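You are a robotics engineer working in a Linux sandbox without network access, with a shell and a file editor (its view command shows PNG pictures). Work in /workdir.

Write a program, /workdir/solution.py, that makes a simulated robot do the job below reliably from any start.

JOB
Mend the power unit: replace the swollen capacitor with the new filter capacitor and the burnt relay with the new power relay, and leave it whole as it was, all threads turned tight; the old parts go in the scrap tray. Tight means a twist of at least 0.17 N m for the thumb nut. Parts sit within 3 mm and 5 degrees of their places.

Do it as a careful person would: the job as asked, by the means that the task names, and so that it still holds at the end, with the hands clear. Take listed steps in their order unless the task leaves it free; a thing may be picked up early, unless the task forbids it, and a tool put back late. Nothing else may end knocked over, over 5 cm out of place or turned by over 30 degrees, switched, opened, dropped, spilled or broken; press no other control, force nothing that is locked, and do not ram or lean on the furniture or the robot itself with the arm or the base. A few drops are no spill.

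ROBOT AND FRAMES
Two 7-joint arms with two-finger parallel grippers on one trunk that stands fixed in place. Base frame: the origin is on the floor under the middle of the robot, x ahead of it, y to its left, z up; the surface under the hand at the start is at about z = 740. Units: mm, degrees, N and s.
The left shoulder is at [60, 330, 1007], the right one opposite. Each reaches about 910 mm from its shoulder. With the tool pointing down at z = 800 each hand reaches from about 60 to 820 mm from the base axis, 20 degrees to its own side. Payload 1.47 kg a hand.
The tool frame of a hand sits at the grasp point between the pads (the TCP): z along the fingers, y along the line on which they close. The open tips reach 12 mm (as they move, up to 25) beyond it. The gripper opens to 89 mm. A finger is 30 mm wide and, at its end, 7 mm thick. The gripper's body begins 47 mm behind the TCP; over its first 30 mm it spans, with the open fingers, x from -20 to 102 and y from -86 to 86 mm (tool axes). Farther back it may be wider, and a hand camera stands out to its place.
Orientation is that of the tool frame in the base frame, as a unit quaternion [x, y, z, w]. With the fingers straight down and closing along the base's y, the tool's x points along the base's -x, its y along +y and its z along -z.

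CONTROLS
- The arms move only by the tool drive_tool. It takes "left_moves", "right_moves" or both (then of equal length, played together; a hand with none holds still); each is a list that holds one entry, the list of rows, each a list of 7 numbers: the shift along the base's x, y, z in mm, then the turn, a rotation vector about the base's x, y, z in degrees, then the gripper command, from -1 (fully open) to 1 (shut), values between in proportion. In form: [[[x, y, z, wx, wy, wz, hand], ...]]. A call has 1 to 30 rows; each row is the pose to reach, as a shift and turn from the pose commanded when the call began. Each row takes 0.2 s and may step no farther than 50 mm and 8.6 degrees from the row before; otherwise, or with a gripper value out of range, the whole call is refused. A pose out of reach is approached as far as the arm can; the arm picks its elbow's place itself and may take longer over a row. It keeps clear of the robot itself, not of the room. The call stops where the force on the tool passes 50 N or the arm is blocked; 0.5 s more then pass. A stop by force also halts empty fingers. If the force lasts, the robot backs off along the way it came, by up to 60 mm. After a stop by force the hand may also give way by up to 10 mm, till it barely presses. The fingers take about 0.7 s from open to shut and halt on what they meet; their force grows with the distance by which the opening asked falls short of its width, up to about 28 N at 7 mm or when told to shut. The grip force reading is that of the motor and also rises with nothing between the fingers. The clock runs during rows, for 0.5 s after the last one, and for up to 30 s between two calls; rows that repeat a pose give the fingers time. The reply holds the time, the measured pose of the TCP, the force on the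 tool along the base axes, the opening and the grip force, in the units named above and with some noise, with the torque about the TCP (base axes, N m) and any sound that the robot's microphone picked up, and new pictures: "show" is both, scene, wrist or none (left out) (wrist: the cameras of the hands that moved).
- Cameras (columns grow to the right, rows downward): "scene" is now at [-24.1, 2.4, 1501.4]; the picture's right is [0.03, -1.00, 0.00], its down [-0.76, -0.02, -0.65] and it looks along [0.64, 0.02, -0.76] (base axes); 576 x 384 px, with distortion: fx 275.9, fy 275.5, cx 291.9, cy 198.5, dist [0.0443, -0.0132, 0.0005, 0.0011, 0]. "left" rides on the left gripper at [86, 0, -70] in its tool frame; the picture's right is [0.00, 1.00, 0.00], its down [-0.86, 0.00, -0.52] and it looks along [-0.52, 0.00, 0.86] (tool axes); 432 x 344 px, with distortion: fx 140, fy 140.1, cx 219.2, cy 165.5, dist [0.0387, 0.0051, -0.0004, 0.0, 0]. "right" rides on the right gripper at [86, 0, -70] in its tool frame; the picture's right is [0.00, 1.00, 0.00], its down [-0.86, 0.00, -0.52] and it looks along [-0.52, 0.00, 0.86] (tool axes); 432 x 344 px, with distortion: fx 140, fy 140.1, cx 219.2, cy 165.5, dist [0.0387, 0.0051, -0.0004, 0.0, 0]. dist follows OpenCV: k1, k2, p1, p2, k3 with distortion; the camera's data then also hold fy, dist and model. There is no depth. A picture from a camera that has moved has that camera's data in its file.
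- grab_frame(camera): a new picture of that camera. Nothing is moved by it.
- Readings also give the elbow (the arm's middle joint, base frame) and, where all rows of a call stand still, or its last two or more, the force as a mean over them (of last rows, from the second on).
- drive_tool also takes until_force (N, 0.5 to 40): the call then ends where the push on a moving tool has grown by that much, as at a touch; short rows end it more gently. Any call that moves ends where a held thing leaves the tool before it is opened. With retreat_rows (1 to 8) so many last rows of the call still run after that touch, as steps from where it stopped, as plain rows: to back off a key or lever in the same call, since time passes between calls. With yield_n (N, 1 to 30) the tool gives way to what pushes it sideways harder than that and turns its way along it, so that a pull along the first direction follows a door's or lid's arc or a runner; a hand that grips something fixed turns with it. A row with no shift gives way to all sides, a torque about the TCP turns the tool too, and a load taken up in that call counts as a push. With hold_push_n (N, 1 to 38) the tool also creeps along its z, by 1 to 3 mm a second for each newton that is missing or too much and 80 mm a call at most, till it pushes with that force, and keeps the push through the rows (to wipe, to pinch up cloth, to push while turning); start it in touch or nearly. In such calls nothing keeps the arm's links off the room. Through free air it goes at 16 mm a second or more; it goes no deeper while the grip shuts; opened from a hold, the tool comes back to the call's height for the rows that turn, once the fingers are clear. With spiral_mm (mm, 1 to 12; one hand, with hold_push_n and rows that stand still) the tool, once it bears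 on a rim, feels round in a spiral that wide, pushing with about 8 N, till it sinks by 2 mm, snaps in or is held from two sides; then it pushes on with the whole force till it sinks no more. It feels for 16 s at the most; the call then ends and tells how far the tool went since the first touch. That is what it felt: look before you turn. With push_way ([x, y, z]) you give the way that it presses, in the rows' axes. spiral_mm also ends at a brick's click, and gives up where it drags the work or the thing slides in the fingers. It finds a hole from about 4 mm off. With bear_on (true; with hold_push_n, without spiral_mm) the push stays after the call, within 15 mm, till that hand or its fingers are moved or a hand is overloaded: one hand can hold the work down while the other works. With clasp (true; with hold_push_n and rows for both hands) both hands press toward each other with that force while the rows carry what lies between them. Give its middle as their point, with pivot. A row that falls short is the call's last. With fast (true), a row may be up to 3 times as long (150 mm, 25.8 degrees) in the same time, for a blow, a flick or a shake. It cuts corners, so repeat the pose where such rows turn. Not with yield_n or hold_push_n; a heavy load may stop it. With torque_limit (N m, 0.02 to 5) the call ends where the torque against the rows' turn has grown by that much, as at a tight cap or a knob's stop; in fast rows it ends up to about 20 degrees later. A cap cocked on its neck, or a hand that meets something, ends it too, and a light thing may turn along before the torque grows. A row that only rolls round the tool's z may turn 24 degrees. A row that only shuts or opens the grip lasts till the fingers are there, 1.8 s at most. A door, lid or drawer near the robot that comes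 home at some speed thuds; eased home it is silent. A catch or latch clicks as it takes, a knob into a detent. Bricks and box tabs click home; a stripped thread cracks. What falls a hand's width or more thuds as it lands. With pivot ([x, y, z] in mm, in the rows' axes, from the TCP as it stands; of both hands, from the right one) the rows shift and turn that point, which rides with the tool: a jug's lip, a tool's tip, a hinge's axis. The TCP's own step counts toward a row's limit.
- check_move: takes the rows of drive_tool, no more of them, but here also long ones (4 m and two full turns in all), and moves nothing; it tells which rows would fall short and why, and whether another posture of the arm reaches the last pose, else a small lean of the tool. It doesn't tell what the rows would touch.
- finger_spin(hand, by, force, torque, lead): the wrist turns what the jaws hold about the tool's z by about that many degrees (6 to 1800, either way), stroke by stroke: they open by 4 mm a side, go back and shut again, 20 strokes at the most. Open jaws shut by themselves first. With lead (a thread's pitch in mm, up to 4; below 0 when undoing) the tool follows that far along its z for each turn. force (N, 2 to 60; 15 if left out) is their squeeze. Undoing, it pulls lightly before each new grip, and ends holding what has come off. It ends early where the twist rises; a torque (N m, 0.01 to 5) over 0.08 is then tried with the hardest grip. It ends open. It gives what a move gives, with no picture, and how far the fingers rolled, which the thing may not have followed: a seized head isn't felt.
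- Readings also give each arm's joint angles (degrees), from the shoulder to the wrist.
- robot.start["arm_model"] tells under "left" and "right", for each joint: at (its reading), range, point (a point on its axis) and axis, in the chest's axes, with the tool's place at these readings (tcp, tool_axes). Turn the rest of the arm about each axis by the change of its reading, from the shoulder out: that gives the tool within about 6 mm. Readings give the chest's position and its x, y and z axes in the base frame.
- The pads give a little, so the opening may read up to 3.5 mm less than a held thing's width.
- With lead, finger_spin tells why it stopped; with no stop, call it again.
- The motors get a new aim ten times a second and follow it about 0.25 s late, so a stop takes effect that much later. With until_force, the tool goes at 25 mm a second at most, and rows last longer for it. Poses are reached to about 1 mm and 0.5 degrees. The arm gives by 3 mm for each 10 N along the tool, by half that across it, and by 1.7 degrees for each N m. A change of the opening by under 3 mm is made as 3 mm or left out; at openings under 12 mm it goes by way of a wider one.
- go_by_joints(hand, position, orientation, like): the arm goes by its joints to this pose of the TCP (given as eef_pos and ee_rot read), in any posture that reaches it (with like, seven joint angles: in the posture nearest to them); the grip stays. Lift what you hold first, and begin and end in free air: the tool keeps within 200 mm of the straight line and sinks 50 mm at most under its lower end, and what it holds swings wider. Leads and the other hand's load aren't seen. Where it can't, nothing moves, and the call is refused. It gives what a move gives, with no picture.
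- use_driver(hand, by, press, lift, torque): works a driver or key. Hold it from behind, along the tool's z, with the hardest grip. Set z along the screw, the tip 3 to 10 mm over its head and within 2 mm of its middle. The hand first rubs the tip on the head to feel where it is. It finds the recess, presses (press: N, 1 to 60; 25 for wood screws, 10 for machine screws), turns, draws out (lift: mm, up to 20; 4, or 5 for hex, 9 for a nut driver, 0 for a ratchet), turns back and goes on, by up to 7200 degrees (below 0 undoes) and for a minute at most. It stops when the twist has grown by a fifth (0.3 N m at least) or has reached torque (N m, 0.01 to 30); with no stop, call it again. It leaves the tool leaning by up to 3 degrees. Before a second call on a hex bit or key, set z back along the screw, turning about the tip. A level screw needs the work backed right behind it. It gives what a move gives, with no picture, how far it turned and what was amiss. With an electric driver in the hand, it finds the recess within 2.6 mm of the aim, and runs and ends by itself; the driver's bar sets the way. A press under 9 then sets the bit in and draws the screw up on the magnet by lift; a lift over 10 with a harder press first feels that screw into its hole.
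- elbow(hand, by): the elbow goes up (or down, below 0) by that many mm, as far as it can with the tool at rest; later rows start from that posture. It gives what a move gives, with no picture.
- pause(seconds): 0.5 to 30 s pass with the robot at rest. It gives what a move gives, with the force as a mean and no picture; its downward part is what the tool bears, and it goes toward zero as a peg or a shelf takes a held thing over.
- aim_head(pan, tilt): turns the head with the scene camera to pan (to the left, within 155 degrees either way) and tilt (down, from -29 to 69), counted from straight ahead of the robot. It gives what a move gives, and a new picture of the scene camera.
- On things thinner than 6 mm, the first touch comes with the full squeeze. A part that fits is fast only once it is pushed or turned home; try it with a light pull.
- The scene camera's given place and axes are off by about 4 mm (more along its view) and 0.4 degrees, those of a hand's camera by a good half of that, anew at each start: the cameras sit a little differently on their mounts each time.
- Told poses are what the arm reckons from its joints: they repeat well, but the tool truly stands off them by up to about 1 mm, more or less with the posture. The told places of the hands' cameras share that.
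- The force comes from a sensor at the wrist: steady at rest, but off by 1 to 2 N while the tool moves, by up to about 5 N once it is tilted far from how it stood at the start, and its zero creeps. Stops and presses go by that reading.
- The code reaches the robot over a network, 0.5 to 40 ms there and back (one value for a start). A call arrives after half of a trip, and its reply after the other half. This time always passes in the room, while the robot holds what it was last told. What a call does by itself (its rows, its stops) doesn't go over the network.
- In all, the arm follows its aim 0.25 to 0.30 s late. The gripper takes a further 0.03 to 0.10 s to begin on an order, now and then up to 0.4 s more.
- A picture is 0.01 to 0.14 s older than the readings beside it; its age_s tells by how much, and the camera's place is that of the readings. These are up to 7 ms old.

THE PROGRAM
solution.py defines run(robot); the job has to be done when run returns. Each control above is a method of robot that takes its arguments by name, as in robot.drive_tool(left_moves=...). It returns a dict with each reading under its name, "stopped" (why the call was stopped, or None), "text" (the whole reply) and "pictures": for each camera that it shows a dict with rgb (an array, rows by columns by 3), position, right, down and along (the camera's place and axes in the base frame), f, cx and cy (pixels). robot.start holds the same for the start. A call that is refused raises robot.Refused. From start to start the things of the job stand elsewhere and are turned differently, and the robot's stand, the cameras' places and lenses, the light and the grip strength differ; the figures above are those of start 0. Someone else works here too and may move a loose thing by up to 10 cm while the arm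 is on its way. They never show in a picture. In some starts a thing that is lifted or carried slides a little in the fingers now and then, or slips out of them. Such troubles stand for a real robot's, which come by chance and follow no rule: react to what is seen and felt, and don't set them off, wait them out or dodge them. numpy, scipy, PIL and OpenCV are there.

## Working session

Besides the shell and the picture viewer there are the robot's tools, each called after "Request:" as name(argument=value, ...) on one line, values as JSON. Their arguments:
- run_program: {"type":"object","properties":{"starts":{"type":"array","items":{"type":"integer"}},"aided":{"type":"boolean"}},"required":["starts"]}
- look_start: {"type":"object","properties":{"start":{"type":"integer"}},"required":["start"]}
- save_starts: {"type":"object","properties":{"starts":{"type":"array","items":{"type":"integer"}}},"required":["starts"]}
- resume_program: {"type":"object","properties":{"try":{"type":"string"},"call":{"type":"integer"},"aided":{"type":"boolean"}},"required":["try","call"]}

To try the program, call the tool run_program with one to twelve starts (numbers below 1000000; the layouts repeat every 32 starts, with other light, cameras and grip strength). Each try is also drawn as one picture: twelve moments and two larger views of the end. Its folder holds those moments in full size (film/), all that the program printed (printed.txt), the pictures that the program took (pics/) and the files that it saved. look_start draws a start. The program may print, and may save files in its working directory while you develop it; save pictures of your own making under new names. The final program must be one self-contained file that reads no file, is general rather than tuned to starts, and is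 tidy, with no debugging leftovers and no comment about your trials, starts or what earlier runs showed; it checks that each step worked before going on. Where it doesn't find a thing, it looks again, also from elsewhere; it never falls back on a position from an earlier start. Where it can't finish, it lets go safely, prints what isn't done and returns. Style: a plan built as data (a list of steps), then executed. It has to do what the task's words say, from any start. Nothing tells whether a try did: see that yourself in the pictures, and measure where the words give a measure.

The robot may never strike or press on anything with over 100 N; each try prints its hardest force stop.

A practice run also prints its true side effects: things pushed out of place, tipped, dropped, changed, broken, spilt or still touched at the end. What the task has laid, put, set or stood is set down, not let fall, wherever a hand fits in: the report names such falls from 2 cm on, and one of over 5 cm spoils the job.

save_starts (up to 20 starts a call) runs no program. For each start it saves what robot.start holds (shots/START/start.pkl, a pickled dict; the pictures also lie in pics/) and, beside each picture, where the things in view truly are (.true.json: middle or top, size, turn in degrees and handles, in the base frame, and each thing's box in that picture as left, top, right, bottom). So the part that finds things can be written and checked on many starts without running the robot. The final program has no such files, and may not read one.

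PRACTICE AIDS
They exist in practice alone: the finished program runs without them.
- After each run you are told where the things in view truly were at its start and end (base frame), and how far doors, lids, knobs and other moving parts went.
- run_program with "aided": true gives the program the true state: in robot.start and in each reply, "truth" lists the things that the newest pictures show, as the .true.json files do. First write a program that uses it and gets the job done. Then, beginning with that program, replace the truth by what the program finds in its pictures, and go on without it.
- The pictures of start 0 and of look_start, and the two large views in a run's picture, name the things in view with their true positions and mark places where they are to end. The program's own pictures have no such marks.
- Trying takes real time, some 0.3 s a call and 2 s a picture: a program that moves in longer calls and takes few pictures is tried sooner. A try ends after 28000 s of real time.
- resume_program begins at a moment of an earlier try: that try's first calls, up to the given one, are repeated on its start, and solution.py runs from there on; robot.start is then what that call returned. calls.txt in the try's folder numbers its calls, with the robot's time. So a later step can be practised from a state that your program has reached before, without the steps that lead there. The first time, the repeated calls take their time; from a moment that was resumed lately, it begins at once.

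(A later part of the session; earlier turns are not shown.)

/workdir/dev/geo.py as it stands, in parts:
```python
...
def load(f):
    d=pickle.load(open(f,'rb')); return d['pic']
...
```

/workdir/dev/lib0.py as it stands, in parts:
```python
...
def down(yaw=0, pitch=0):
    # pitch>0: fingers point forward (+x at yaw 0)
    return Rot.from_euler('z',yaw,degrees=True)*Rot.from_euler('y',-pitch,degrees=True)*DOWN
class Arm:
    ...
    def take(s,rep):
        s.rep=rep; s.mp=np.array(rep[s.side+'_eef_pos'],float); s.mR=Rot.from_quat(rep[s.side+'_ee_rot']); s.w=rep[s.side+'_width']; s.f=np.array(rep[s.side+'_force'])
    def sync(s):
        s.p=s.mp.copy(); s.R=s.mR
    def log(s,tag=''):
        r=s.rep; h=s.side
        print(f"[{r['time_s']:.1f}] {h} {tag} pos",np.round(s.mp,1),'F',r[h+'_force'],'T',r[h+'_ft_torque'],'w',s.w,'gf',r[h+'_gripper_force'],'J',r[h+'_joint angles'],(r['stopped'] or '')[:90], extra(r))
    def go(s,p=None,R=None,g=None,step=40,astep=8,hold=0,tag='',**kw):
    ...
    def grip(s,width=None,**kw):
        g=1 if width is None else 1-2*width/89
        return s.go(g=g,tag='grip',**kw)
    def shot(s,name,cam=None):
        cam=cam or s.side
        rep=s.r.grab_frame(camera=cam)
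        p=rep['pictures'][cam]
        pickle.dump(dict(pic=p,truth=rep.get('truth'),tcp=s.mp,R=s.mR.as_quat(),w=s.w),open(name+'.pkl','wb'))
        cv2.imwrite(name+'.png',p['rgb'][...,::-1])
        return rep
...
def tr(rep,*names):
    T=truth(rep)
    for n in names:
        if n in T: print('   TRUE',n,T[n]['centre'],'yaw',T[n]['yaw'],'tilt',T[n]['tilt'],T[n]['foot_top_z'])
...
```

Request:
resume_program(try="005_start0", call=72, aided=true)

```text
start 0: the program ran to its end; ended at 435 s after 140 calls; force stops 0; side effects: none; picture: runs/009_start0/film.png
truly, at the start (base frame, mm): vented guard middle [615.0, 32.0, 795.0], turned -90.0 degrees; filter capacitor middle [683.0, 349.0, 755.0], turned -145.0 degrees; power relay middle [520.0, 245.0, 753.0], turned -159.0 degrees; thumb nut middle [615.0, 32.0, 829.0], turned -90.0 degrees; burnt relay middle [584.0, 32.0, 788.0], turned -90.0 degrees; psu scrap top [558.0, -181.0, 744.0], turned -19.0 degrees; scrap tray middle [558.0, -181.0, 751.0], turned -19.0 degrees; power unit middle [615.0, 80.0, 785.0], turned -90.0 degrees
truly, at the end (base frame, mm): vented guard middle [740.0, -140.0, 768.0], turned -90.0 degrees; filter capacitor middle [683.0, 349.0, 755.0], turned -145.0 degrees; power relay middle [520.0, 245.0, 753.0], turned -159.0 degrees; thumb nut middle [470.0, -40.0, 746.0], turned -90.0 degrees; swollen capacitor middle [646.0, 32.0, 791.0], turned -90.0 degrees; burnt relay middle [584.0, 32.0, 788.0], turned -90.0 degrees; psu scrap top [558.0, -181.0, 744.0], turned -19.0 degrees; power unit middle [615.0, 80.0, 785.0], turned -90.0 degrees; scrap tray middle [558.0, -181.0, 751.0], turned -19.0 degrees; spares holder middle [702.0, 265.0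, 747.0], turned -92.0 degrees; leaflet middle [899.0, -2.0, 873.0], turned -87.0 degrees
UE power unit [615.0, 80.0, 785.0] yaw -90.0 tilt 0 [740.0, 830.0]
p0 [583.9  32.  811.2] [-0.5  0.4  0.5]
 0 from [2.9 0.1 8.8] cmd [3.  0.  4.5] got [3.3 0.7 7.7] F [-2.3 -1.4  6.7] 
 0 from [0.  0.1 8.4] cmd [0.  0.  4.5] got [0.8 0.2 6.6] F [ 0.9 -0.   4. ] 
 0 from [0.7 0.  9. ] cmd [0.5 0.  4.5] got [1.  0.4 6.4] F [-1.1 -0.6  4.1] 
 0 from [0.9 0.1 8.4] cmd [1.  0.  4.5] got [0.8 0.2 6.3] F [-1.5  0.   4.2] 
 0 from [1.9 0.3 9.1] cmd [1.5 0.  4.5] got [1.3 0.3 6.5] F [-2.   0.4  3.8] 
 0 from [ 0.1 -0.1  8.6] cmd [-0.5  0.   4.5] got [0.8 0.2 6.4] F [ 1.1 -0.4  3.9] 
 0 from [-0.3  0.3  9.5] cmd [-1.   0.   4.5] got [0.4 0.2 6.3] F [ 0.8 -0.4  3.8] 
 0 from [-1.5  0.3  8.5] cmd [-1.5  0.   4.5] got [-0.2  0.7  6.5] F [0.2 0.3 3.7] 
 0 from [-0.2  1.   8.8] cmd [0.  0.7 4.5] got [0.1 1.4 7.2] F [-2.2 -1.7  5.6] 
 0 from [0.  1.2 8.3] cmd [0.  1.4 4.5] got [0.  1.6 7.8] F [-3.4 -2.4  6.8] 
 0 from [ 0.1 -0.3  8.4] cmd [ 0.  -0.7  4.5] got [ 0.1 -0.3  6.4] F [-1.5  0.5  3.7] 
 0 from [ 0.1 -1.1  8.2] cmd [ 0.  -1.4  4.5] got [-0.1 -0.4  6.2] F [-1.9 -0.5  4.5] 
 3 from [0.1 0.3 8.5] cmd [0.  0.  4.5] got [0.3 0.6 8. ] F [-2.8 -2.1  6.8] 
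 6 from [ 0.3 -0.1  8.9] cmd [0.  0.  4.5] got [0.6 0.7 8.1] F [-3.  -1.9  7.1] 
 0 from [ 0.3 -0.1  9. ] cmd [0.  0.  4.5] got [0.6 0.4 6.3] F [-1.2 -0.9  4.4] 
  cmd [-0.4 -0.3  3. ] got [0.5 0.5 5.9] F [-0.9 -1.4  6. ] 
  cmd [-0.6 -0.7  1.5] got [0.4 0.5 5.9] F [-1.4 -1.   7.5] 
  cmd [-1. -1.  0.] got [0.4 0.4 5.9] F [-2.2 -1.6  9.2] 
  cmd [-1.7 -1.5 -1.5] got [0.3 0.2 5.3] F [-0.9 -0.3 10.1] 
  cmd [-2.  -1.6 -3. ] got [0.2 0.1 4.3] F [ 0.1 -0.9 10.9] 
  cmd [-1.9 -1.9 -4.5] got [0.3 0.  4. ] F [-1.3 -0.6 11.9] 
  cmd [-2.3 -2.1 -6. ] got [0.2 0.  3.8] F [-0.2 -0.2 12.8] 
  cmd [-2.4 -2.1 -7.5] got [0.2 0.2 3.3] F [-1.2 -1.1 15.3] 
  cmd [-2.8 -2.4 -9. ] got [ 0.3  0.1 -0.4] F [ 0.2 -0.1 12.2] snap
  cmd [ -2.7  -2.5 -10.5] got [ 0.3  0.1 -0.4] F [-0.9 -1.  14.6] 
  cmd [ -3.   -2.8 -12. ] got [ 0.2  0.  -0.4] F [ 0.6  0.7 14.8] 
  cmd [ -2.8  -2.6 -13.5] got [ 0.3  0.1 -0.4] F [-3.  -2.8 19.3] 
  cmd [ -3.7  -3.4 -15. ] got [ 0.2  0.1 -0.4] F [-1.5 -1.2 19.6] 
  cmd [ -4.1  -3.8 -16.5] got [ 0.1  0.1 -0.4] F [-1.1 -1.5 21.8] 
   TRUE burnt relay [584.0, 32.0, 788.0] yaw -90.0 tilt 0 [769.0, 807.0]
   TRUE power unit [615.0, 80.0, 785.0] yaw -90.0 tilt 0 [740.0, 830.0]
   TRUE burnt relay [584.0, 32.0, 788.0] yaw -90.0 tilt 1 [769.0, 807.0]
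   TRUE power unit [615.0, 80.0, 785.0] yaw -90.0 tilt 0 [740.0, 830.0]
```

```bash
cd /workdir; d=$(ls -d runs/* | tail -1); echo $d; head -38 $d/printed.txt | cut -c1-330
```

```text
runs/009_start0
p0 [645.8  31.9 815.7] [-0.1 -0.2  0.2]
 0 from [3.1 0.3 8.5] cmd [3.  0.  4.5] got [3.6 0.7 8. ] F [-2.1 -1.4  5.8] 
 0 from [-0.1  0.2  8.8] cmd [0.  0.  4.5] got [0.7 0.4 6.4] F [-1.  -0.6  3.6] 
 0 from [0.4 0.3 9. ] cmd [0.5 0.  4.5] got [0.7 0.7 6.3] F [-1.5 -0.7  3.6] 
 0 from [1.6 0.1 8.5] cmd [1.  0.  4.5] got [0.9 0.7 6.2] F [-1.8 -0.7  3.9] 
 0 from [1.8 0.3 9.1] cmd [1.5 0.  4.5] got [1.2 0.7 6.3] F [-1.2  0.3  3.6] 
 0 from [-0.7  0.4  8.1] cmd [-0.5  0.   4.5] got [0.3 0.9 6.7] F [-0.1 -0.2  3.9] 
 0 from [-1.1  0.1  8.7] cmd [-1.   0.   4.5] got [-0.2  0.1  6.4] F [ 1.1 -0.2  3.7] 
 0 from [-1.4  0.3  9. ] cmd [-1.5  0.   4.5] got [-0.7  0.1  6.5] F [ 0.9 -0.   3.5] 
 0 from [0.2 1.2 8.6] cmd [0.  0.7 4.5] got [-0.2  0.9  6.9] F [-1.6 -0.   3.8] 
 0 from [0.3 1.5 8.9] cmd [0.  1.4 4.5] got [0.5 1.9 7.8] F [-1.6 -0.8  4.6] 
 0 from [ 0.1 -0.3  8.9] cmd [ 0.  -0.7  4.5] got [-0.2 -0.4  6.1] F [-1.5 -0.3  3.8] 
 0 from [-0.3 -1.3  9.3] cmd [ 0.  -1.4  4.5] got [-0.3 -0.5  6.4] F [-1.1 -0.3  4. ] 
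 3 from [0.6 0.5 9. ] cmd [0.  0.  4.5] got [-0.2  0.6  8. ] F [-2.4 -1.4  6. ] 
 6 from [0.3 0.4 8.7] cmd [0.  0.  4.5] got [1.  0.4 8. ] F [-0.3 -0.6  6. ] 
 0 from [-0.7  0.2  8.2] cmd [0.  0.  4.5] got [0.7 0.  6.2] F [1.4 0.2 3.5] 
  cmd [0.4 0.  3. ] got [0.9 0.4 5.9] F [-1.  -0.8  5.3] 
  cmd [ 0.1 -0.2  1.5] got [0.8 0.4 5.8] F [-0.4 -1.   6.9] 
  cmd [-0.  -0.5  0. ] got [0.8 0.3 5.8] F [-0.3  0.   8.2] 
  cmd [-0.1 -0.5 -1.5] got [0.8 0.1 5.1] F [-1.1 -0.7 10.1] 
  cmd [-0.4 -0.7 -3. ] got [0.8 0.1 4.2] F [-1.4 -1.  10.8] 
  cmd [-0.9 -1.  -4.5] got [0.6 0.  4. ] F [-0.6 -0.7 11.4] 
  cmd [-1.  -1.2 -6. ] got [0.6 0.  3.8] F [-1.  -1.  12.6] 
  cmd [-1.3 -1.5 -7.5] got [0.6 0.1 3.1] F [-2.  -1.8 14.8] 
  cmd [-1.9 -2.  -9. ] got [ 0.3 -0.3 -0.5] F [ 0.5  0.6 11.8] snap
  cmd [ -1.8  -1.8 -10.5] got [ 0.4 -0.2 -0.5] F [-2.6 -1.9 14.3] 
  cmd [ -2.5  -2.4 -12. ] got [ 0.2 -0.2 -0.5] F [-0.5  0.1 14.5] 
  cmd [ -2.7  -2.4 -13.5] got [ 0.3 -0.3 -0.6] F [-1.6 -0.7 17.1] 
  cmd [ -3.2  -2.6 -15. ] got [ 0.1 -0.3 -0.6] F [-0.9 -0.5 17.7] 
  cmd [ -3.4  -2.7 -16.5] got [ 0.1 -0.3 -0.6] F [-2.2 -1.4 20.2] 
   TRUE swollen capacitor [646.0, 32.0, 791.0] yaw -90.0 tilt 1 [769.0, 813.0]
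   TRUE power unit [615.0, 80.0, 785.0] yaw -90.0 tilt 0 [740.0, 830.0]
   TRUE swollen capacitor [646.0, 32.0, 791.0] yaw -90.0 tilt 1 [769.0, 813.0]
   TRUE power unit [615.0, 80.0, 785.0] yaw -90.0 tilt 0 [740.0, 830.0]
p0 [583.9  32.  811.2] [-0.5  0.4  0.5]
 0 from [2.9 0.1 8.8] cmd [3.  0.  4.5] got [3.3 0.7 7.7] F [-2.3 -1.4  6.7] 
 0 from [0.  0.1 8.4] cmd [0.  0.  4.5] got [0.8 0.2 6.6] F [ 0.9 -0.   4. ] 
 0 from [0.7 0.  9. ] cmd [0.5 0.  4.5] got [1.  0.4 6.4] F [-1.1 -0.6  4.1] 
```

```bash
cd /workdir
tail -2 runs/009_start0/calls.txt
cat > dev/e8.py <<'EOF'
def run(robot):
    A=Arm(robot,'right'); log=A.log; A.log=lambda tag='':None
    F=lambda: np.array(A.rep.get("right_mean force",A.f))
    def rec(t=''): print(f' {t} cmd {np.round(A.p-p0,1)} got {np.round(A.mp-p0,1)} F {np.round(F(),1)}',A.rep.get('heard',''),(A.rep['stopped'] or '')[:100])
    A.grip(75); A.go([740,-140,900]); A.go([740,-140,795],step=15,hold=2); A.grip(); A.go([740,-140,900],step=20); A.go([615,32,900])
    p0=np.array([615,32,822.])
    for dx,dy,yaw in [(0,0,0),(1,0,0),(2,0,0),(-2,0,0),(3,0,0),(0,1,0),(0,2,0),(0,-2,0),(0,0,1.5),(0,0,3),(0,0,0)]:
        A.go(p0+[dx,dy,20],down(yaw),step=10); A.go(p0+[dx,dy,-3],step=2,until_force=4); rec(f'guard {dx,dy,yaw}')
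    tr(A.shot('x'),'vented guard','power unit')
    A.grip(75); A.go([615,32,900]); A.grip(45); A.go([470,-40,880]); A.go([470,-40,766.5],step=15,hold=2); A.grip(); A.go([470,-40,880],step=20); A.go([615,32,880])
    p0=np.array([615,32,849.5])
    for dx,dy in [(4,0),(0,0),(1,0),(2,0),(-1,0),(-2,0),(0,1),(0,2),(0,-1),(0,-2),(0,0)]:
        A.go(p0+[dx,dy,12],step=10); A.go(p0+[dx,dy,3],step=1,hold=2); rec(f'nut {dx,dy}')
    tr(A.shot('x'),'thumb nut')
    for i in range(5):
        r=robot.finger_spin(hand='right',by=1800,lead=1.0,torque=0.25); A.take(r); A.sync(); log('spin'); A.g=1
        tr(A.shot('x'),'thumb nut')
        if r['stopped']: print(r['stopped']); break
EOF
cat dev/lib0.py dev/e8.py > solution.py
```

```text
211 434.7 s drive_tool
212 434.7 s grab_frame
```

Request:
resume_program(try="009_start0", call=212, aided=true)

```text
start 0: the program ran to its end; ended at 689 s after 66 calls; force stops 0; side effects: none; picture: runs/010_start0/film.png
truly, at the start (base frame, mm): vented guard middle [615.0, 32.0, 795.0], turned -90.0 degrees; filter capacitor middle [683.0, 349.0, 755.0], turned -145.0 degrees; power relay middle [520.0, 245.0, 753.0], turned -159.0 degrees; thumb nut middle [615.0, 32.0, 829.0], turned -90.0 degrees; burnt relay middle [584.0, 32.0, 788.0], turned -90.0 degrees; psu scrap top [558.0, -181.0, 744.0], turned -19.0 degrees; scrap tray middle [558.0, -181.0, 751.0], turned -19.0 degrees; power unit middle [615.0, 80.0, 785.0], turned -90.0 degrees
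truly, at the end (base frame, mm): vented guard middle [613.0, 30.0, 795.0], turned -91.0 degrees; filter capacitor middle [683.0, 349.0, 755.0], turned -145.0 degrees; power relay middle [520.0, 245.0, 753.0], turned -159.0 degrees; thumb nut middle [613.0, 30.0, 829.0], turned -124.0 degrees; swollen capacitor middle [644.0, 30.0, 791.0], turned -91.0 degrees; burnt relay middle [582.0, 31.0, 788.0], turned -91.0 degrees; psu scrap top [558.0, -181.0, 744.0], turned -19.0 degrees; power unit middle [614.0, 78.0, 785.0], turned -91.0 degrees; scrap tray middle [558.0, -181.0, 751.0], turned -19.0 degrees; spares holder middle [702.0, 265.0, 747.0], turned -92.0 degrees; leaflet middle [899.0, -2.0, 873.0], turned -87.0 degrees
truly, parts that move: socket clamp turns from 0 (shut) to 105 (open) degrees: -0 at the start, -0 to -0 on the way, -0 at the end
d in row 9 (right hand): the force on the tool changed by as much as was asked; the commanded 
 guard (0, 0, 1.5) cmd [0.1 0.  4.8] got [0.1 0.  4.8] F [ 0.3  0.4 -0.1]  stopped in row 11 (right hand): the force on the tool changed by as much as was asked; the commanded
 guard (0, 0, 3) cmd [ 0.2 -0.3  6.3] got [ 0.2 -0.3  6.3] F [-0.2 -0.1 -0.1]  stopped in row 10 (right hand): the force on the tool changed by as much as was asked; the commanded
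 guard (0, 0, 0) cmd [ 0.4 -0.4  3.3] got [ 0.4 -0.4  3.3] F [ 2.9  0.9 -2.3]  stopped in row 11 (right hand): the force on the tool changed by as much as was asked; the commanded
   TRUE vented guard [614.0, 31.0, 799.0] yaw -90.0 tilt 0 [771.0, 827.0]
   TRUE power unit [615.0, 80.0, 785.0] yaw -90.0 tilt 0 [740.0, 830.0]
 nut (4, 0) cmd [4. 0. 3.] got [3.4 0.5 8. ] F [-2.  -1.1  5.7]  
 nut (0, 0) cmd [0. 0. 3.] got [-1.1 -0.5  5.5] F [-2.2 -3.1  2.9]  
 nut (1, 0) cmd [1. 0. 3.] got [-0.3 -0.4  5.2] F [-1.9 -2.5  1.3]  
 nut (2, 0) cmd [2. 0. 3.] got [ 0.8 -0.3  5.4] F [-2.2 -3.1  1.5]  
 nut (-1, 0) cmd [-1.  0.  3.] got [-2.1  0.9  6.8] F [-1.5  0.3  3.8]  
 nut (-2, 0) cmd [-2.  0.  3.] got [-2.7  0.8  6.5] F [-1.7 -1.   4.2]  
 nut (0, 1) cmd [0. 1. 3.] got [-1.1  1.8  6.4] F [-1.6 -0.8  4.1]  
 nut (0, 2) cmd [0. 2. 3.] got [-1.   2.8  6.4] F [-1.9 -0.8  4.2]  
 nut (0, -1) cmd [ 0. -1.  3.] got [-1.  -1.3  4.9] F [-1.8 -2.5  1.4]  
 nut (0, -2) cmd [ 0. -2.  3.] got [-1.5 -1.7  5.2] F [-0.8 -0.3  2. ]  
 nut (0, 0) cmd [0. 0. 3.] got [-1.1 -1.5  5.2] F [-2.8 -3.   3.2]  
   TRUE thumb nut [613.0, 30.0, 835.0] yaw -104.0 tilt 0 [829.0, 842.0]
[599.1] right spin pos [613.4  30.7 851. ] F [-0.4, 0.2, 0.1] T [-0.03, -0.05, -0.02] w 32.9 gf 0.0 J [45.9, 45.7, -19.8, 72.2, 16.1, 64.2, 155.1]  {'fingers rolled': 1210.0, 'strokes': 7}
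   TRUE thumb nut [613.0, 30.0, 832.0] yaw 125.0 tilt 0 [826.0, 839.0]
[667.2] right spin pos [612.8  30.2 848.7] F [-0.3, 0.3, -0.2] T [-0.04, -0.05, 0.0] w 32.9 gf 0.1 J [45.3, 45.3, -18.3, 72.9, 14.0, 63.3, 148.5]  {'fingers rolled': 892.0, 'strokes': 7}
   TRUE thumb nut [613.0, 30.0, 830.0] yaw -87.0 tilt 0 [823.0, 836.0]
[688.5] right spin pos [613.6  31.1 848.7] F [-0.6, 0.4, -0.2] T [-0.06, -0.08, 0.0] w 33.6 gf 0.1 J [22.4, 45.4, 16.3, 72.3, -12.9, 63.6, -27.4] the twist at the wrist rose to the torque asked for {'fingers rolled': 47.0, 'strokes': 2}
   TRUE thumb nut [613.0, 30.0, 829.0] yaw -124.0 tilt 0 [823.0, 836.0]
the twist at the wrist rose to the torque asked for
```

```bash
cd /workdir; d=$(ls -d runs/* | tail -1); echo $d; head -14 $d/printed.txt | cut -c1-130
```

```text
runs/010_start0
 guard (0, 0, 0) cmd [ 1.1 -0.3 -0.6] got [ 1.1 -0.3 -0.6] F [0.  0.2 0.2]  stopped in row 12 (right hand): the force on the tool 
 guard (1, 0, 0) cmd [ 1.  -0.4  0. ] got [ 1.  -0.4  0. ] F [ 0.8  0.5 -1.2]  stopped in row 12 (right hand): the force on the to
 guard (2, 0, 0) cmd [ 1.3  0.4 -0.4] got [ 1.3  0.4 -0.4] F [-0.7 -0.2 -0.3]  stopped in row 12 (right hand): the force on the to
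 guard (-2, 0, 0) cmd [-1.9 -0.3  8.9] got [-1.9 -0.3  8.9] F [0.  0.  0.3]  stopped in row 9 (right hand): the force on the tool 
 guard (3, 0, 0) cmd [3.  0.2 9. ] got [3.  0.2 9. ] F [0.1 0.3 0.2]  stopped in row 9 (right hand): the force on the tool changed
 guard (0, 1, 0) cmd [-0.1  1.6  8.8] got [-0.1  1.6  8.8] F [ 0.  -0.2 -1. ]  stopped in row 8 (right hand): the force on the too
 guard (0, 2, 0) cmd [0.7 1.8 8.9] got [0.7 1.8 8.9] F [-0.7 -0.4  0.2]  stopped in row 9 (right hand): the force on the tool chan
 guard (0, -2, 0) cmd [-0.1 -2.   8.9] got [-0.1 -2.   8.9] F [-0.4 -0.2  0.3]  stopped in row 9 (right hand): the force on the to
 guard (0, 0, 1.5) cmd [0.1 0.  4.8] got [0.1 0.  4.8] F [ 0.3  0.4 -0.1]  stopped in row 11 (right hand): the force on the tool c
 guard (0, 0, 3) cmd [ 0.2 -0.3  6.3] got [ 0.2 -0.3  6.3] F [-0.2 -0.1 -0.1]  stopped in row 10 (right hand): the force on the to
 guard (0, 0, 0) cmd [ 0.4 -0.4  3.3] got [ 0.4 -0.4  3.3] F [ 2.9  0.9 -2.3]  stopped in row 11 (right hand): the force on the to
   TRUE vented guard [614.0, 31.0, 799.0] yaw -90.0 tilt 0 [771.0, 827.0]
   TRUE power unit [615.0, 80.0, 785.0] yaw -90.0 tilt 0 [740.0, 830.0]
 nut (4, 0) cmd [4. 0. 3.] got [3.4 0.5 8. ] F [-2.  -1.1  5.7]  
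```

```bash
cd /workdir
cat > /tmp/a.py <<'EOF'
import sys,re; sys.path.insert(0,'dev')
from geo import *; from kin import *
np.set_printoptions(precision=2,suppress=True,linewidth=200)
ims=[]
for s in range(10):
    st=pickle.load(open(f'shots/{s}/start.pkl','rb'))
    for h in ['left','right']:
        p=st['pictures'][h]; R=Rot.from_quat(st[h+'_ee_rot']).as_matrix()
        print(s,h,R.T@(p['position']-st[h+'_eef_pos']),R.T@p['along'],p['f'],p['fy'],p['cx'],p['cy'],p['dist'][:2]*10,p['rgb'].shape,st[h+'_width'])
    p=st['pictures']['scene']; print('    scene',p['f'],p['rgb'].shape,p['position'])
EOF
python3 /tmp/a.py
```

```text
0 left [ 85.2   0.6 -69.7] [-0.52  0.    0.86] 140.0 140.1 219.2 165.5 [0.39 0.05] (344, 432, 3) 88.7
0 right [ 86.4  -1.4 -69.8] [-0.52  0.    0.86] 140.0 140.1 219.2 165.5 [0.39 0.05] (344, 432, 3) 88.7
    scene 275.9 (384, 576, 3) [ -24.1    2.4 1501.4]
1 left [ 86.3   -0.16 -70.  ] [-0.52 -0.    0.86] 140.0 140.1 219.2 165.5 [0.39 0.05] (344, 432, 3) 88.8
1 right [ 85.24   1.4  -69.83] [-0.52  0.    0.85] 140.0 140.1 219.2 165.5 [0.39 0.05] (344, 432, 3) 88.8
    scene 236.1 (384, 576, 3) [ -15.9   -9.6 1516.9]
2 left [ 86.3   0.6 -69.7] [-0.52  0.    0.86] 140.0 140.1 219.2 165.5 [0.39 0.05] (344, 432, 3) 88.9
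2 right [ 84.1  -0.7 -70. ] [-0.52  0.    0.86] 140.0 140.1 219.2 165.5 [0.39 0.05] (344, 432, 3) 88.9
    scene 297.5 (384, 576, 3) [ -24.1   -1.6 1501.4]
3 left [ 86.2  -0.3 -69.8] [-0.52 -0.    0.86] 140.0 140.1 219.2 165.5 [0.39 0.05] (344, 432, 3) 88.9
3 right [ 84.67   1.26 -69.87] [-0.52 -0.    0.86] 140.0 140.1 219.2 165.5 [0.39 0.05] (344, 432, 3) 88.9
    scene 299.8 (384, 576, 3) [ -14.6   -3.1 1518.8]
4 left [ 86.3   0.7 -69.6] [-0.52  0.    0.86] 140.0 140.1 219.2 165.5 [0.39 0.05] (344, 432, 3) 88.9
4 right [ 84.   -0.8 -70.1] [-0.52  0.    0.86] 140.0 140.1 219.2 165.5 [0.39 0.05] (344, 432, 3) 88.9
    scene 274.9 (384, 576, 3) [ -23.3    9.8 1503.5]
5 left [ 85.3  -0.6 -69.8] [-0.52 -0.    0.86] 140.0 140.1 219.2 165.5 [0.39 0.05] (344, 432, 3) 88.9
5 right [ 86.76   0.73 -70.17] [-0.52 -0.    0.86] 140.0 140.1 219.2 165.5 [0.39 0.05] (344, 432, 3) 88.9
    scene 258.7 (384, 576, 3) [ -24.7   -6.6 1500.9]
6 left [ 86.4   -0.86 -69.8 ] [-0.52 -0.    0.86] 140.0 140.1 219.2 165.5 [0.39 0.05] (344, 432, 3) 88.8
6 right [ 85.74   2.16 -69.63] [-0.52  0.    0.86] 140.0 140.1 219.2 165.5 [0.39 0.05] (344, 432, 3) 88.8
    scene 237.5 (384, 576, 3) [ -25.    11.9 1501.3]
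7 left [ 85.1  -0.5 -69.9] [-0.52  0.    0.86] 140.0 140.1 219.2 165.5 [0.39 0.05] (344, 432, 3) 88.8
7 right [ 87.24   0.63 -69.73] [-0.52  0.    0.86] 140.0 140.1 219.2 165.5 [0.39 0.05] (344, 432, 3) 88.8
    scene 229.3 (384, 576, 3) [ -28.7   -9.7 1495.9]
8 left [ 85.2  -0.3 -69.9] [-0.52  0.    0.86] 140.0 140.1 219.2 165.5 [0.39 0.05] (344, 432, 3) 88.9
8 right [ 87.    0.7 -69.7] [-0.52  0.    0.86] 140.0 140.1 219.2 165.5 [0.39 0.05] (344, 432, 3) 88.9
    scene 234.4 (384, 576, 3) [ -25.1   -7.6 1500.5]
9 left [ 85.1    0.17 -69.7 ] [-0.52  0.    0.86] 140.0 140.1 219.2 165.5 [0.39 0.05] (344, 432, 3) 88.9
9 right [ 86.7   -1.07 -69.8 ] [-0.52  0.    0.86] 140.0 140.1 219.2 165.5 [0.39 0.05] (344, 432, 3) 88.9
    scene 301.8 (384, 576, 3) [ -27.    20.6 1501. ]
```

```bash
cd /workdir; cat > /tmp/a.py <<'EOF'
import sys,re,glob; sys.path.insert(0,'dev')
from geo import *; from kin import *
np.set_printoptions(precision=2,suppress=True,linewidth=200)
for f in sorted(glob.glob('runs/003_start0/[abc]?.pkl'))[:7]+sorted(glob.glob('runs/00[56]_start0/[ons]*.pkl')):
    d=pickle.load(open(f,'rb')); p=d['pic']; R=Rot.from_quat(d['R']).as_matrix()
    e=p['position']-d['tcp']-R@[86,0,-70]
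    print(f[5:],d['tcp'],e,(R.T@p['along'])*100,(R.T@p['right'])*100)
ims=[]
for s in [0,1,5,6,9,20]:
    st=pickle.load(open(f'shots/{s}/start.pkl','rb'))
    ims.append(cv2.resize(st['pictures']['left']['rgb'][170:300,80:360],None,fx=2,fy=2,interpolation=cv2.INTER_CUBIC))
cv2.imwrite('v/m.png',np.vstack([np.hstack(ims[:3]),np.hstack(ims[3:])])[...,::-1])
EOF
python3 /tmp/a.py
```

```text
003_start0/a1.pkl [614.6  59.9 949.7] [ 0.96  0.34 -0.07] [-51.64   0.02  85.64] [ -0.07 100.    -0.06]
003_start0/a2.pkl [614.8  31.  880.8] [ 0.8   0.84 -0.1 ] [-51.71  -0.03  85.59] [ -0.12 100.    -0.04]
003_start0/a3.pkl [740.   59.8 921.1] [ 0.66  0.3  -0.06] [-51.75  -0.1   85.57] [ -0.14 100.     0.02]
003_start0/a4.pkl [614.9   9.4 871.1] [0.44 0.8  0.  ] [-51.77   0.08  85.55] [ -0.09 100.    -0.15]
003_start0/b1.pkl [520.3 244.7 800.5] [ 0.6   0.59 -0.6 ] [-51.68   0.03  85.61] [  0.   100.    -0.04]
003_start0/b2.pkl [518.  243.2 799.7] [ 0.77  0.21 -0.18] [-51.7    0.02  85.61] [ -0.06 100.    -0.07]
003_start0/b3.pkl [520.1 247.1 800.2] [ 0.63  1.06 -0.1 ] [-51.77   0.03  85.56] [ -0.09 100.    -0.09]
005_start0/nut2.pkl [614.9  31.7 859. ] [-0.61 -1.08 -0.11] [-51.63   0.08  85.63] [ -0.06 100.    -0.13]
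005_start0/nut3.pkl [614.6  31.5 887.5] [-0.21 -1.28  0.09] [-51.65   0.09  85.62] [ -0.02 100.    -0.13]
005_start0/o0.pkl [615.2  32.  880.5] [-0.3  -1.42  0.  ] [-51.64  -0.02  85.63] [ -0.05 100.    -0.01]
005_start0/o1.pkl [615.4  24.3 867.3] [-0.29 -1.15 -0.33] [-51.69   0.02  85.61] [  0.01 100.    -0.03]
005_start0/stud.pkl [615.4  30.2 879.7] [-0.1  -0.99 -0.1 ] [-51.65   0.05  85.63] [  0.05 100.    -0.03]
006_start0/s0.pkl [620.   20.3 835.1] [-0.4 -1.4  0. ] [-51.76  -0.04  85.56] [ -0.07 100.    -0.01]
006_start0/s1.pkl [680.4  20.1 836.4] [-0.1  -1.05 -0.1 ] [-51.7   -0.13  85.6 ] [ -0.14 100.     0.07]
006_start0/s2.pkl [719.9  20.2 799.8] [-0.27 -1.6   0.19] [-51.76   0.06  85.56] [  0.   100.    -0.07]
```

View /workdir/v/m.png

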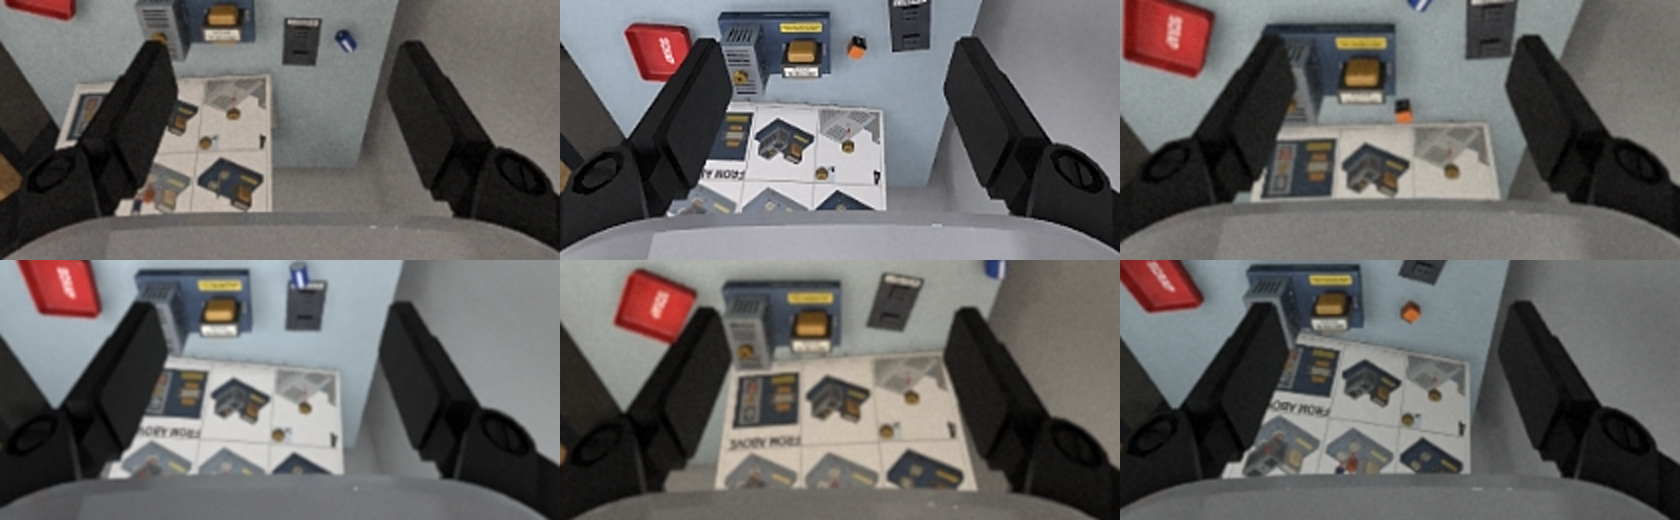

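```bash
cd /workdir; mkdir -p dev/src
cat > dev/src/10_base.py <<'EOF'
"""Mend the power unit: swap its capacitor and its relay, then close it up again.

The right hand opens the unit, pulls the old parts and plugs in the new ones.
The new parts lie on their sides, so the left hand lifts each one by its pin end
and offers it to the right hand, which takes it by the head.

Lengths are in mm, angles in degrees, forces in N; poses are 4 x 4 matrices.
"""
from collections import namedtuple

import cv2
import numpy as np
from scipy.spatial.transform import Rotation as Rot

TABLE = 740.0


class Failed(Exception):
    """A step that can't be finished."""


class Slipped(Exception):
    """An attempt that went wrong in a way that a fresh attempt may mend."""


# ---------------------------------------------------------------- poses

def shift(x=0.0, y=0.0, z=0.0):
    pose = np.eye(4)
    pose[:3, 3] = x, y, z
    return pose


def turn(x=0.0, y=0.0, z=0.0):
    pose = np.eye(4)
    pose[:3, :3] = cv2.Rodrigues(np.radians([x, y, z]))[0]
    return pose


def inv(pose):
    return np.linalg.inv(pose)


def carry(pose, points):
    return np.asarray(points, float) @ pose[:3, :3].T + pose[:3, 3]


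def rotvec(pose):
    return Rot.from_matrix(pose[:3, :3]).as_rotvec(degrees=True)


def heading(vector):
    return float(np.degrees(np.arctan2(vector[1], vector[0])))


def wrap(angle, period=360.0):
    return (angle + period / 2) % period - period / 2


def unit_vector(vector):
    vector = np.asarray(vector, float)
    return vector / np.maximum(np.linalg.norm(vector, axis=-1, keepdims=True), 1e-9)


def flat(x, y, z=TABLE, yaw=0.0):
    """The pose of a level thing."""
    return shift(x, y, z) @ turn(z=yaw)


FINGERS_DOWN = turn(y=180)


def over(x, y, z, yaw=0.0):
    """A tool pose with the fingers down; at yaw 0 the camera is on the robot's side."""
    return flat(x, y, z, yaw) @ FINGERS_DOWN


def raised(pose, by):
    return shift(z=by) @ pose


def at_height(pose, z):
    return raised(pose, z - pose[2, 3])


Box = namedtuple("Box", "pose half")


def box(pose, x, y, z):
    """The box that spans these ranges in the frame of the pose."""
    low, high = np.array([x, y, z], float).T
    return Box(pose @ shift(*(low + high) / 2), (high - low) / 2)


def distance_to(boxes, points):
    """The signed distance from each point to the nearest of the boxes."""
    nearest = np.full(points.shape[:-1], 1e4)
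    for pose, half in boxes:
        beyond = np.abs((points - pose[:3, 3]) @ pose[:3, :3]) - half
        gap = np.linalg.norm(np.maximum(beyond, 0), axis=-1) + np.minimum(beyond.max(-1), 0)
        nearest = np.minimum(nearest, gap)
    return nearest


EOF
cat > dev/src/20_chain.py <<'EOF'
# ---------------------------------------------------------------- arm geometry

OPEN = 89.0
FINGER_HALF = 15.0


def tip_reach(width):
    """How far the fingertips stand beyond the TCP at this opening."""
    return float(np.interp(width, [0, 22, 36, 45, 60, 75, 89], [24.6, 25.4, 24.7, 23.7, 21.1, 17.2, 12.3]))


def hand_balls(width):
    """Balls (x, y, z, radius) in the tool frame that cover the fingers, the body and the camera."""
    tip, half = tip_reach(width), width / 2
    balls = [(0, 0, -90, 46), (0, 0, -140, 48), (86, 0, -70, 26), (50, 0, -100, 24)]
    for side in (-1, 1):
        balls += [(x, side * (half + 4), tip - back, 5) for x in (-10, 0, 10) for back in (5, 13, 21, 29)]
        balls += [(0, side * (half + 12), tip - 44, 15), (0, side * (half + 24), tip - 62, 19),
                  (0, side * 36, -85, 36)]
    return np.array(balls, float)


class Chain:
    """The joints of one arm. Its methods take many postures at once, one to a row."""

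    def __init__(self, start, side):
        model = start["arm_model"][side]
        chest = np.eye(4)
        chest[:3, :3], chest[:3, 3] = np.array(start["chest axes"]).T, start["chest position"]
        self.zero = np.array(model["at"])
        self.low, self.high = np.array(model["range"]).T
        self.points = carry(chest, model["point"])
        self.axes = unit_vector(model["axis"]) @ chest[:3, :3].T
        self.tool = np.eye(4)
        self.tool[:3, :3] = Rot.from_matrix(np.array(model["tool_axes"]).T).as_matrix()
        self.tool[:3, 3] = model["tcp"]
        self.tool = chest @ self.tool
        self.cross = np.array([np.cross(np.eye(3), axis) for axis in self.axes])

    def forward(self, postures):
        """The tool poses, and the points and axes of the joints."""
        angles = np.radians(np.atleast_2d(postures) - self.zero)[..., None, None]
        turns = np.eye(3) + np.sin(angles) * self.cross + (1 - np.cos(angles)) * (self.cross @ self.cross)
        links = np.tile(np.eye(4), turns.shape[:2] + (1, 1))
        links[..., :3, :3] = turns
        links[..., :3, 3] = self.points - np.einsum("njab,jb->nja", turns, self.points)
        for joint in range(1, 7):
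            links[:, joint] = links[:, joint - 1] @ links[:, joint]
        points = np.einsum("njab,jb->nja", links[..., :3, :3], self.points) + links[..., :3, 3]
        axes = np.einsum("njab,jb->nja", links[..., :3, :3], self.axes)
        return links[:, 6] @ self.tool, points, axes

    def _toward(self, postures, pose, damping):
        """The least change of the joints that leads toward the pose, and how far off the tool is."""
        tools, points, axes = self.forward(postures)
        lever = 200.0
        jacobian = np.concatenate([np.cross(axes, tools[:, None, :3, 3] - points), lever * axes], -1)
        off = np.c_[pose[:3, 3] - tools[:, :3, 3],
                    lever * Rot.from_matrix(pose[:3, :3] @ tools[:, :3, :3].transpose(0, 2, 1)).as_rotvec()]
        normal = jacobian.transpose(0, 2, 1) @ jacobian + damping ** 2 * np.eye(6)
        change = (jacobian @ np.linalg.solve(normal, off[..., None]))[..., 0]
        return np.degrees(change), np.linalg.norm(off, axis=1)

    def postures(self, pose, near):
        """A spread of postures that reach the pose, with the elbow above the wrist's line."""
        bearing = heading(pose[:3, 3] - self.points[0]) * np.sign(self.axes[0, 2])
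        found = np.array([near] + [[bearing - 0.6 * swivel, 35, swivel, 90, wrist, 70, near[6]]
                                   for swivel in range(-120, 121, 15) for wrist in (-70, 0, 70)], float)
        for _ in range(28):
            change, off = self._toward(found, pose, 8.0)
            found += change * np.minimum(1, 25 / (np.abs(change).max(1, keepdims=True) + 1e-9))
        found = wrap(found)
        return found[(off < 0.5) & (self.play(found) > 3)]

    def follow(self, postures, poses):
        """The postures that the controller passes while the tool moves through these poses."""
        postures, path = np.atleast_2d(postures).astype(float), []
        for pose in poses:
            for _ in range(2):
                change, off = self._toward(postures, pose, 2.0)
                postures = postures + np.clip(change, -15, 15)
            path.append(np.where(off[:, None] < 3, postures, self.high))
        return np.stack(path, 1)

    def play(self, postures):
        """How far the joint nearest to its end is from that end."""
        return np.minimum(postures - self.low, self.high - postures).min(-1)

    def balls(self, postures, hand):
        """The middles and radii of balls that cover the arm, followed by the given balls of the hand."""
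        tools, points, axes = self.forward(postures)
        shoulder, elbow, wrist, flange = points[:, 0], points[:, 3], points[:, 5], points[:, 6]
        forearm = axes[:, 4] * np.sign(np.sum(axes[:, 4] * (wrist - elbow), 1, keepdims=True))
        links = [((shoulder + elbow) / 2, 68), (elbow - 20 * axes[:, 3], 55), (elbow + 68 * axes[:, 3], 58),
                 (wrist - 325 * forearm + 30 * axes[:, 3], 55), (wrist - 220 * forearm, 55),
                 (wrist - 140 * forearm, 52), (wrist - 25 * forearm + 50 * axes[:, 5], 48),
                 (wrist - 25 * forearm - 50 * axes[:, 5], 48), (flange - 110 * tools[:, :3, 2], 55),
                 (flange - 40 * tools[:, :3, 2], 50)]
        held = hand[:, :3] @ tools[:, :3, :3].transpose(0, 2, 1) + tools[:, None, :3, 3]
        middles = np.concatenate([np.stack([middle for middle, _ in links], 1), held], 1)
        return middles, np.r_[[radius for _, radius in links], hand[:, 3]]


def poses_between(first, last, step=15.0, angle=6.0):
    """Poses along the straight way from one pose to another, without the first."""
    way, spin = last[:3, 3] - first[:3, 3], rotvec(last @ inv(first))
    count = max(1, int(np.ceil(max(np.linalg.norm(way) / step, np.linalg.norm(spin) / angle) - 1e-6)))
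    poses = []
    for share in np.arange(1, count + 1) / count:
        pose = turn(*spin * share) @ first
        pose[:3, 3] = first[:3, 3] + way * share
        poses.append(pose)
    return poses


EOF
cat > /tmp/a.py <<'EOF'
import pickle,time,itertools
exec(open('dev/src/10_base.py').read()+open('dev/src/20_chain.py').read())
np.set_printoptions(precision=0,suppress=True,linewidth=200)
st=pickle.load(open('shots/0/start.pkl','rb'))
CL,CR=Chain(st,'left'),Chain(st,'right')
hb=hand_balls(30)
def room(ux,uy):
    U=flat(ux,uy)
    return [box(U,(-1500,800),(405,700),(-740,1500)),box(U,(-225,600),(-395,362),(-40,0)),box(U,(-440,600),(-1500,-445),(-740,115)),box(U,(-67,67),(-95,95),(0,90)),box(U,(185,400),(-300,130),(0,270))]
t=time.time(); q=CL.postures(over(520,245,800),CL.zero); print(len(q),time.time()-t)
def best(C,T,rm):
    q=C.postures(T,C.zero)
    if not len(q): return None,-99,None
    m,r=C.balls(q,hb); c=(distance_to(rm,m)-r).min(1)
    sc=np.minimum(c,60)+np.minimum(C.play(q),30)-0.1*np.abs(q[:,2])
    i=sc.argmax(); return q[i],min(c[i],C.play(q)[i]*3),(m[i],r)
for (dx,dy,z),az,el in itertools.product([(-140,-20,900),(-130,60,900),(-120,140,900)],[30,60,90],[0,25,45]):
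    out=[]
    for ux,uy in [(615,80),(665,130),(615,180)]:
        rm=room(ux,uy)
        H=flat(ux+dx,uy+dy,z,az)@turn(y=el)   # x = pins direction
        A=H@turn(x=180)@shift(10,0,-12)
        qa,sa,ba=best(CL,A,rm); sb=[];gap=[]
        for roll in range(0,360,45):
            B=H@turn(y=90)@turn(z=roll)@shift(0,0,-25)
            qb,s,bb=best(CR,B,rm); sb.append(s)
            if bb and ba:
                D=np.linalg.norm(ba[0][:,None]-bb[0][None],axis=-1)-ba[1][:,None]-bb[1][None]
                gap.append(min(D[:10].min(),D[:,:10].min()))
        out.append((round(sa),round(min(sb)),round(min(gap)) if gap else None))
    print((dx,dy,z),az,el,out,qa,qb)
EOF
python3 /tmp/a.py
```

```text
41 0.013208389282226562
(-140, -20, 900) 30 0 [(72, 48, 80), (72, 48, 80), (72, 48, 80)] [ 20.   1.   1. 125.  -0.  54.  51.] [  70.   25.  -10.  129. -145.   66.  -56.]
(-140, -20, 900) 30 25 [(69, 75, 80), (69, 77, 80), (69, 90, 80)] [ 19.  15.  -7. 107.  19.  77.  35.] [  51.   17.    4.  121. -131.   30.  -80.]
(-140, -20, 900) 30 45 [(34, 89, 80), (34, 93, 80), (34, 93, 78)] [11. 30. -5. 91. 27. 97. 30.] [  49.   17.   -0.  117.  -77.   13. -135.]
(-140, -20, 900) 60 0 [(73, 48, 80), (73, 48, 80), (73, 48, 80)] [ 21.  -0.  -0. 126.  -0.  54.  81.] [  8.  60.  39. 126. -26. -73. 106.]
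(-140, -20, 900) 60 25 [(68, 82, 80), (68, 82, 80), (68, 82, 80)] [ 10.   7.  -0. 120.  26.  65.  56.] [ 37.  28.   3. 132. -24. -46. 142.]
(-140, -20, 900) 60 45 [(35, 86, 80), (35, 86, 80), (35, 86, 80)] [  3.  16.  -1. 113.  40.  79.  44.] [ 50.  17.   5. 117.  78.   2.  52.]
(-140, -20, 900) 90 0 [(77, -1, 80), (77, -1, 80), (77, -1, 80)] [ 26.  -1.  -5. 128.  -0.  53. 111.] [ 33.  32.  -4. 118. 117.  77. -18.]
(-140, -20, 900) 90 25 [(61, 41, 80), (72, 41, 80), (72, 41, 80)] [ 16.  -3.  -5. 134.  33.  49.  79.] [ 36.  22.   0. 116.  98.  47.   3.]
(-140, -20, 900) 90 45 [(62, 75, 80), (69, 75, 80), (69, 75, 80)] [ -2.   1.   3. 135.  56.  58.  55.] [ 45.  20.  -4. 111.  68.  36.  35.]
(-130, 60, 900) 30 0 [(62, 48, 80), (67, 48, 80), (67, 48, 80)] [ 11.  -1.   0. 128.   0.  53.  41.] [  66.   35.   -2.  113. -141.   63.  -64.]
(-130, 60, 900) 30 25 [(63, 83, 80), (63, 83, 80), (63, 83, 80)] [ -1.  15.   5. 107.  13.  79.  29.] [  58.   28.   -0.  105. -119.   29.  -89.]
(-130, 60, 900) 30 45 [(40, 86, 80), (40, 86, 80), (40, 86, 50)] [  2.  31.  -3.  89.  22. 101.  24.] [  57.   28.   -2.  102.  -63.   18. -144.]
(-130, 60, 900) 60 0 [(61, 33, 80), (67, 33, 80), (67, 33, 80)] [  9.  -2.   2. 129.   0.  53.  71.] [ 20.  64.  38. 110. -19. -67. 108.]
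(-130, 60, 900) 60 25 [(60, 60, 80), (62, 60, 80), (62, 60, 80)] [ -0.   7.  -0. 119.  23.  69.  49.] [ 46.  35.   2. 117. -18. -38. 143.]
(-130, 60, 900) 60 45 [(61, 79, 80), (61, 79, 80), (61, 79, 80)] [ -9.  19.   1. 109.  34.  84.  39.] [ 58.  28.  -1. 106.  54.   3.  79.]
(-130, 60, 900) 90 0 [(60, -17, 80), (71, -17, 80), (71, -17, 80)] [ 14.  -3.  -3. 130.  -0.  53. 101.] [ 37.  39.   1. 105. 122.  69. -16.]
(-130, 60, 900) 90 25 [(65, 29, 80), (65, 29, 80), (65, 29, 80)] [  3.  -2.  -3. 132.  31.  55.  70.] [ 43.  31.   1. 102.  99.  42.   8.]
(-130, 60, 900) 90 45 [(61, 68, 80), (62, 68, 80), (62, 68, 80)] [ -6.   4.  -4. 130.  50.  66.  50.] [47. 30.  1. 96. 61. 33. 45.]
(-120, 140, 900) 30 0 [(73, 48, 80), (73, 48, 80), (73, 48, 80)] [ -1.  -1.   1. 128.   0.  53.  31.] [  65.   46.    1.   93. -137.   58.  -73.]
(-120, 140, 900) 30 25 [(65, 80, 80), (67, 80, 77), (67, 80, 46)] [-10.  17.   6. 104.   9.  82.  23.] [  60.   40.    1.   87. -106.   29. -103.]
(-120, 140, 900) 30 45 [(62, 83, 80), (63, 83, 75), (65, 83, 45)] [  2.  36. -14.  83.  21. 106.  15.] [  36.   47.   36.   79.  -80.   41. -146.]
(-120, 140, 900) 60 0 [(75, 23, 80), (75, 23, 80), (75, 23, 80)] [  1.  -2.  -1. 129.  -0.  53.  60.] [ 56.  63.  -4.  89.  -6. -63. 141.]
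(-120, 140, 900) 60 25 [(63, 53, 80), (64, 53, 80), (73, 53, 80)] [-11.  11.   1. 114.  20.  73.  42.] [ 49.  45.   6. 100.  -9. -29. 136.]
(-120, 140, 900) 60 45 [(37, 78, 80), (37, 78, 80), (37, 78, 80)] [-10.  24.  -7. 101.  31.  92.  33.] [ 56.  39.   2.  91.  15.   5. 118.]
(-120, 140, 900) 90 0 [(79, -17, 80), (79, -17, 80), (79, -17, 80)] [  1.  -3.  -1. 130.  -0.  53.  90.] [ 43.  49.   1.  88. 125.  61. -11.]
(-120, 140, 900) 90 25 [(78, 29, 80), (71, 29, 80), (78, 29, 80)] [-10.   1.  -1. 127.  29.  60.  62.] [47. 42.  3. 84. 95. 36. 17.]
(-120, 140, 900) 90 45 [(11, 67, 80), (11, 67, 80), (11, 67, 80)] [-19.  10.  -1. 123.  44.  73.  46.] [50. 43.  1. 77. 52. 34. 58.]
```

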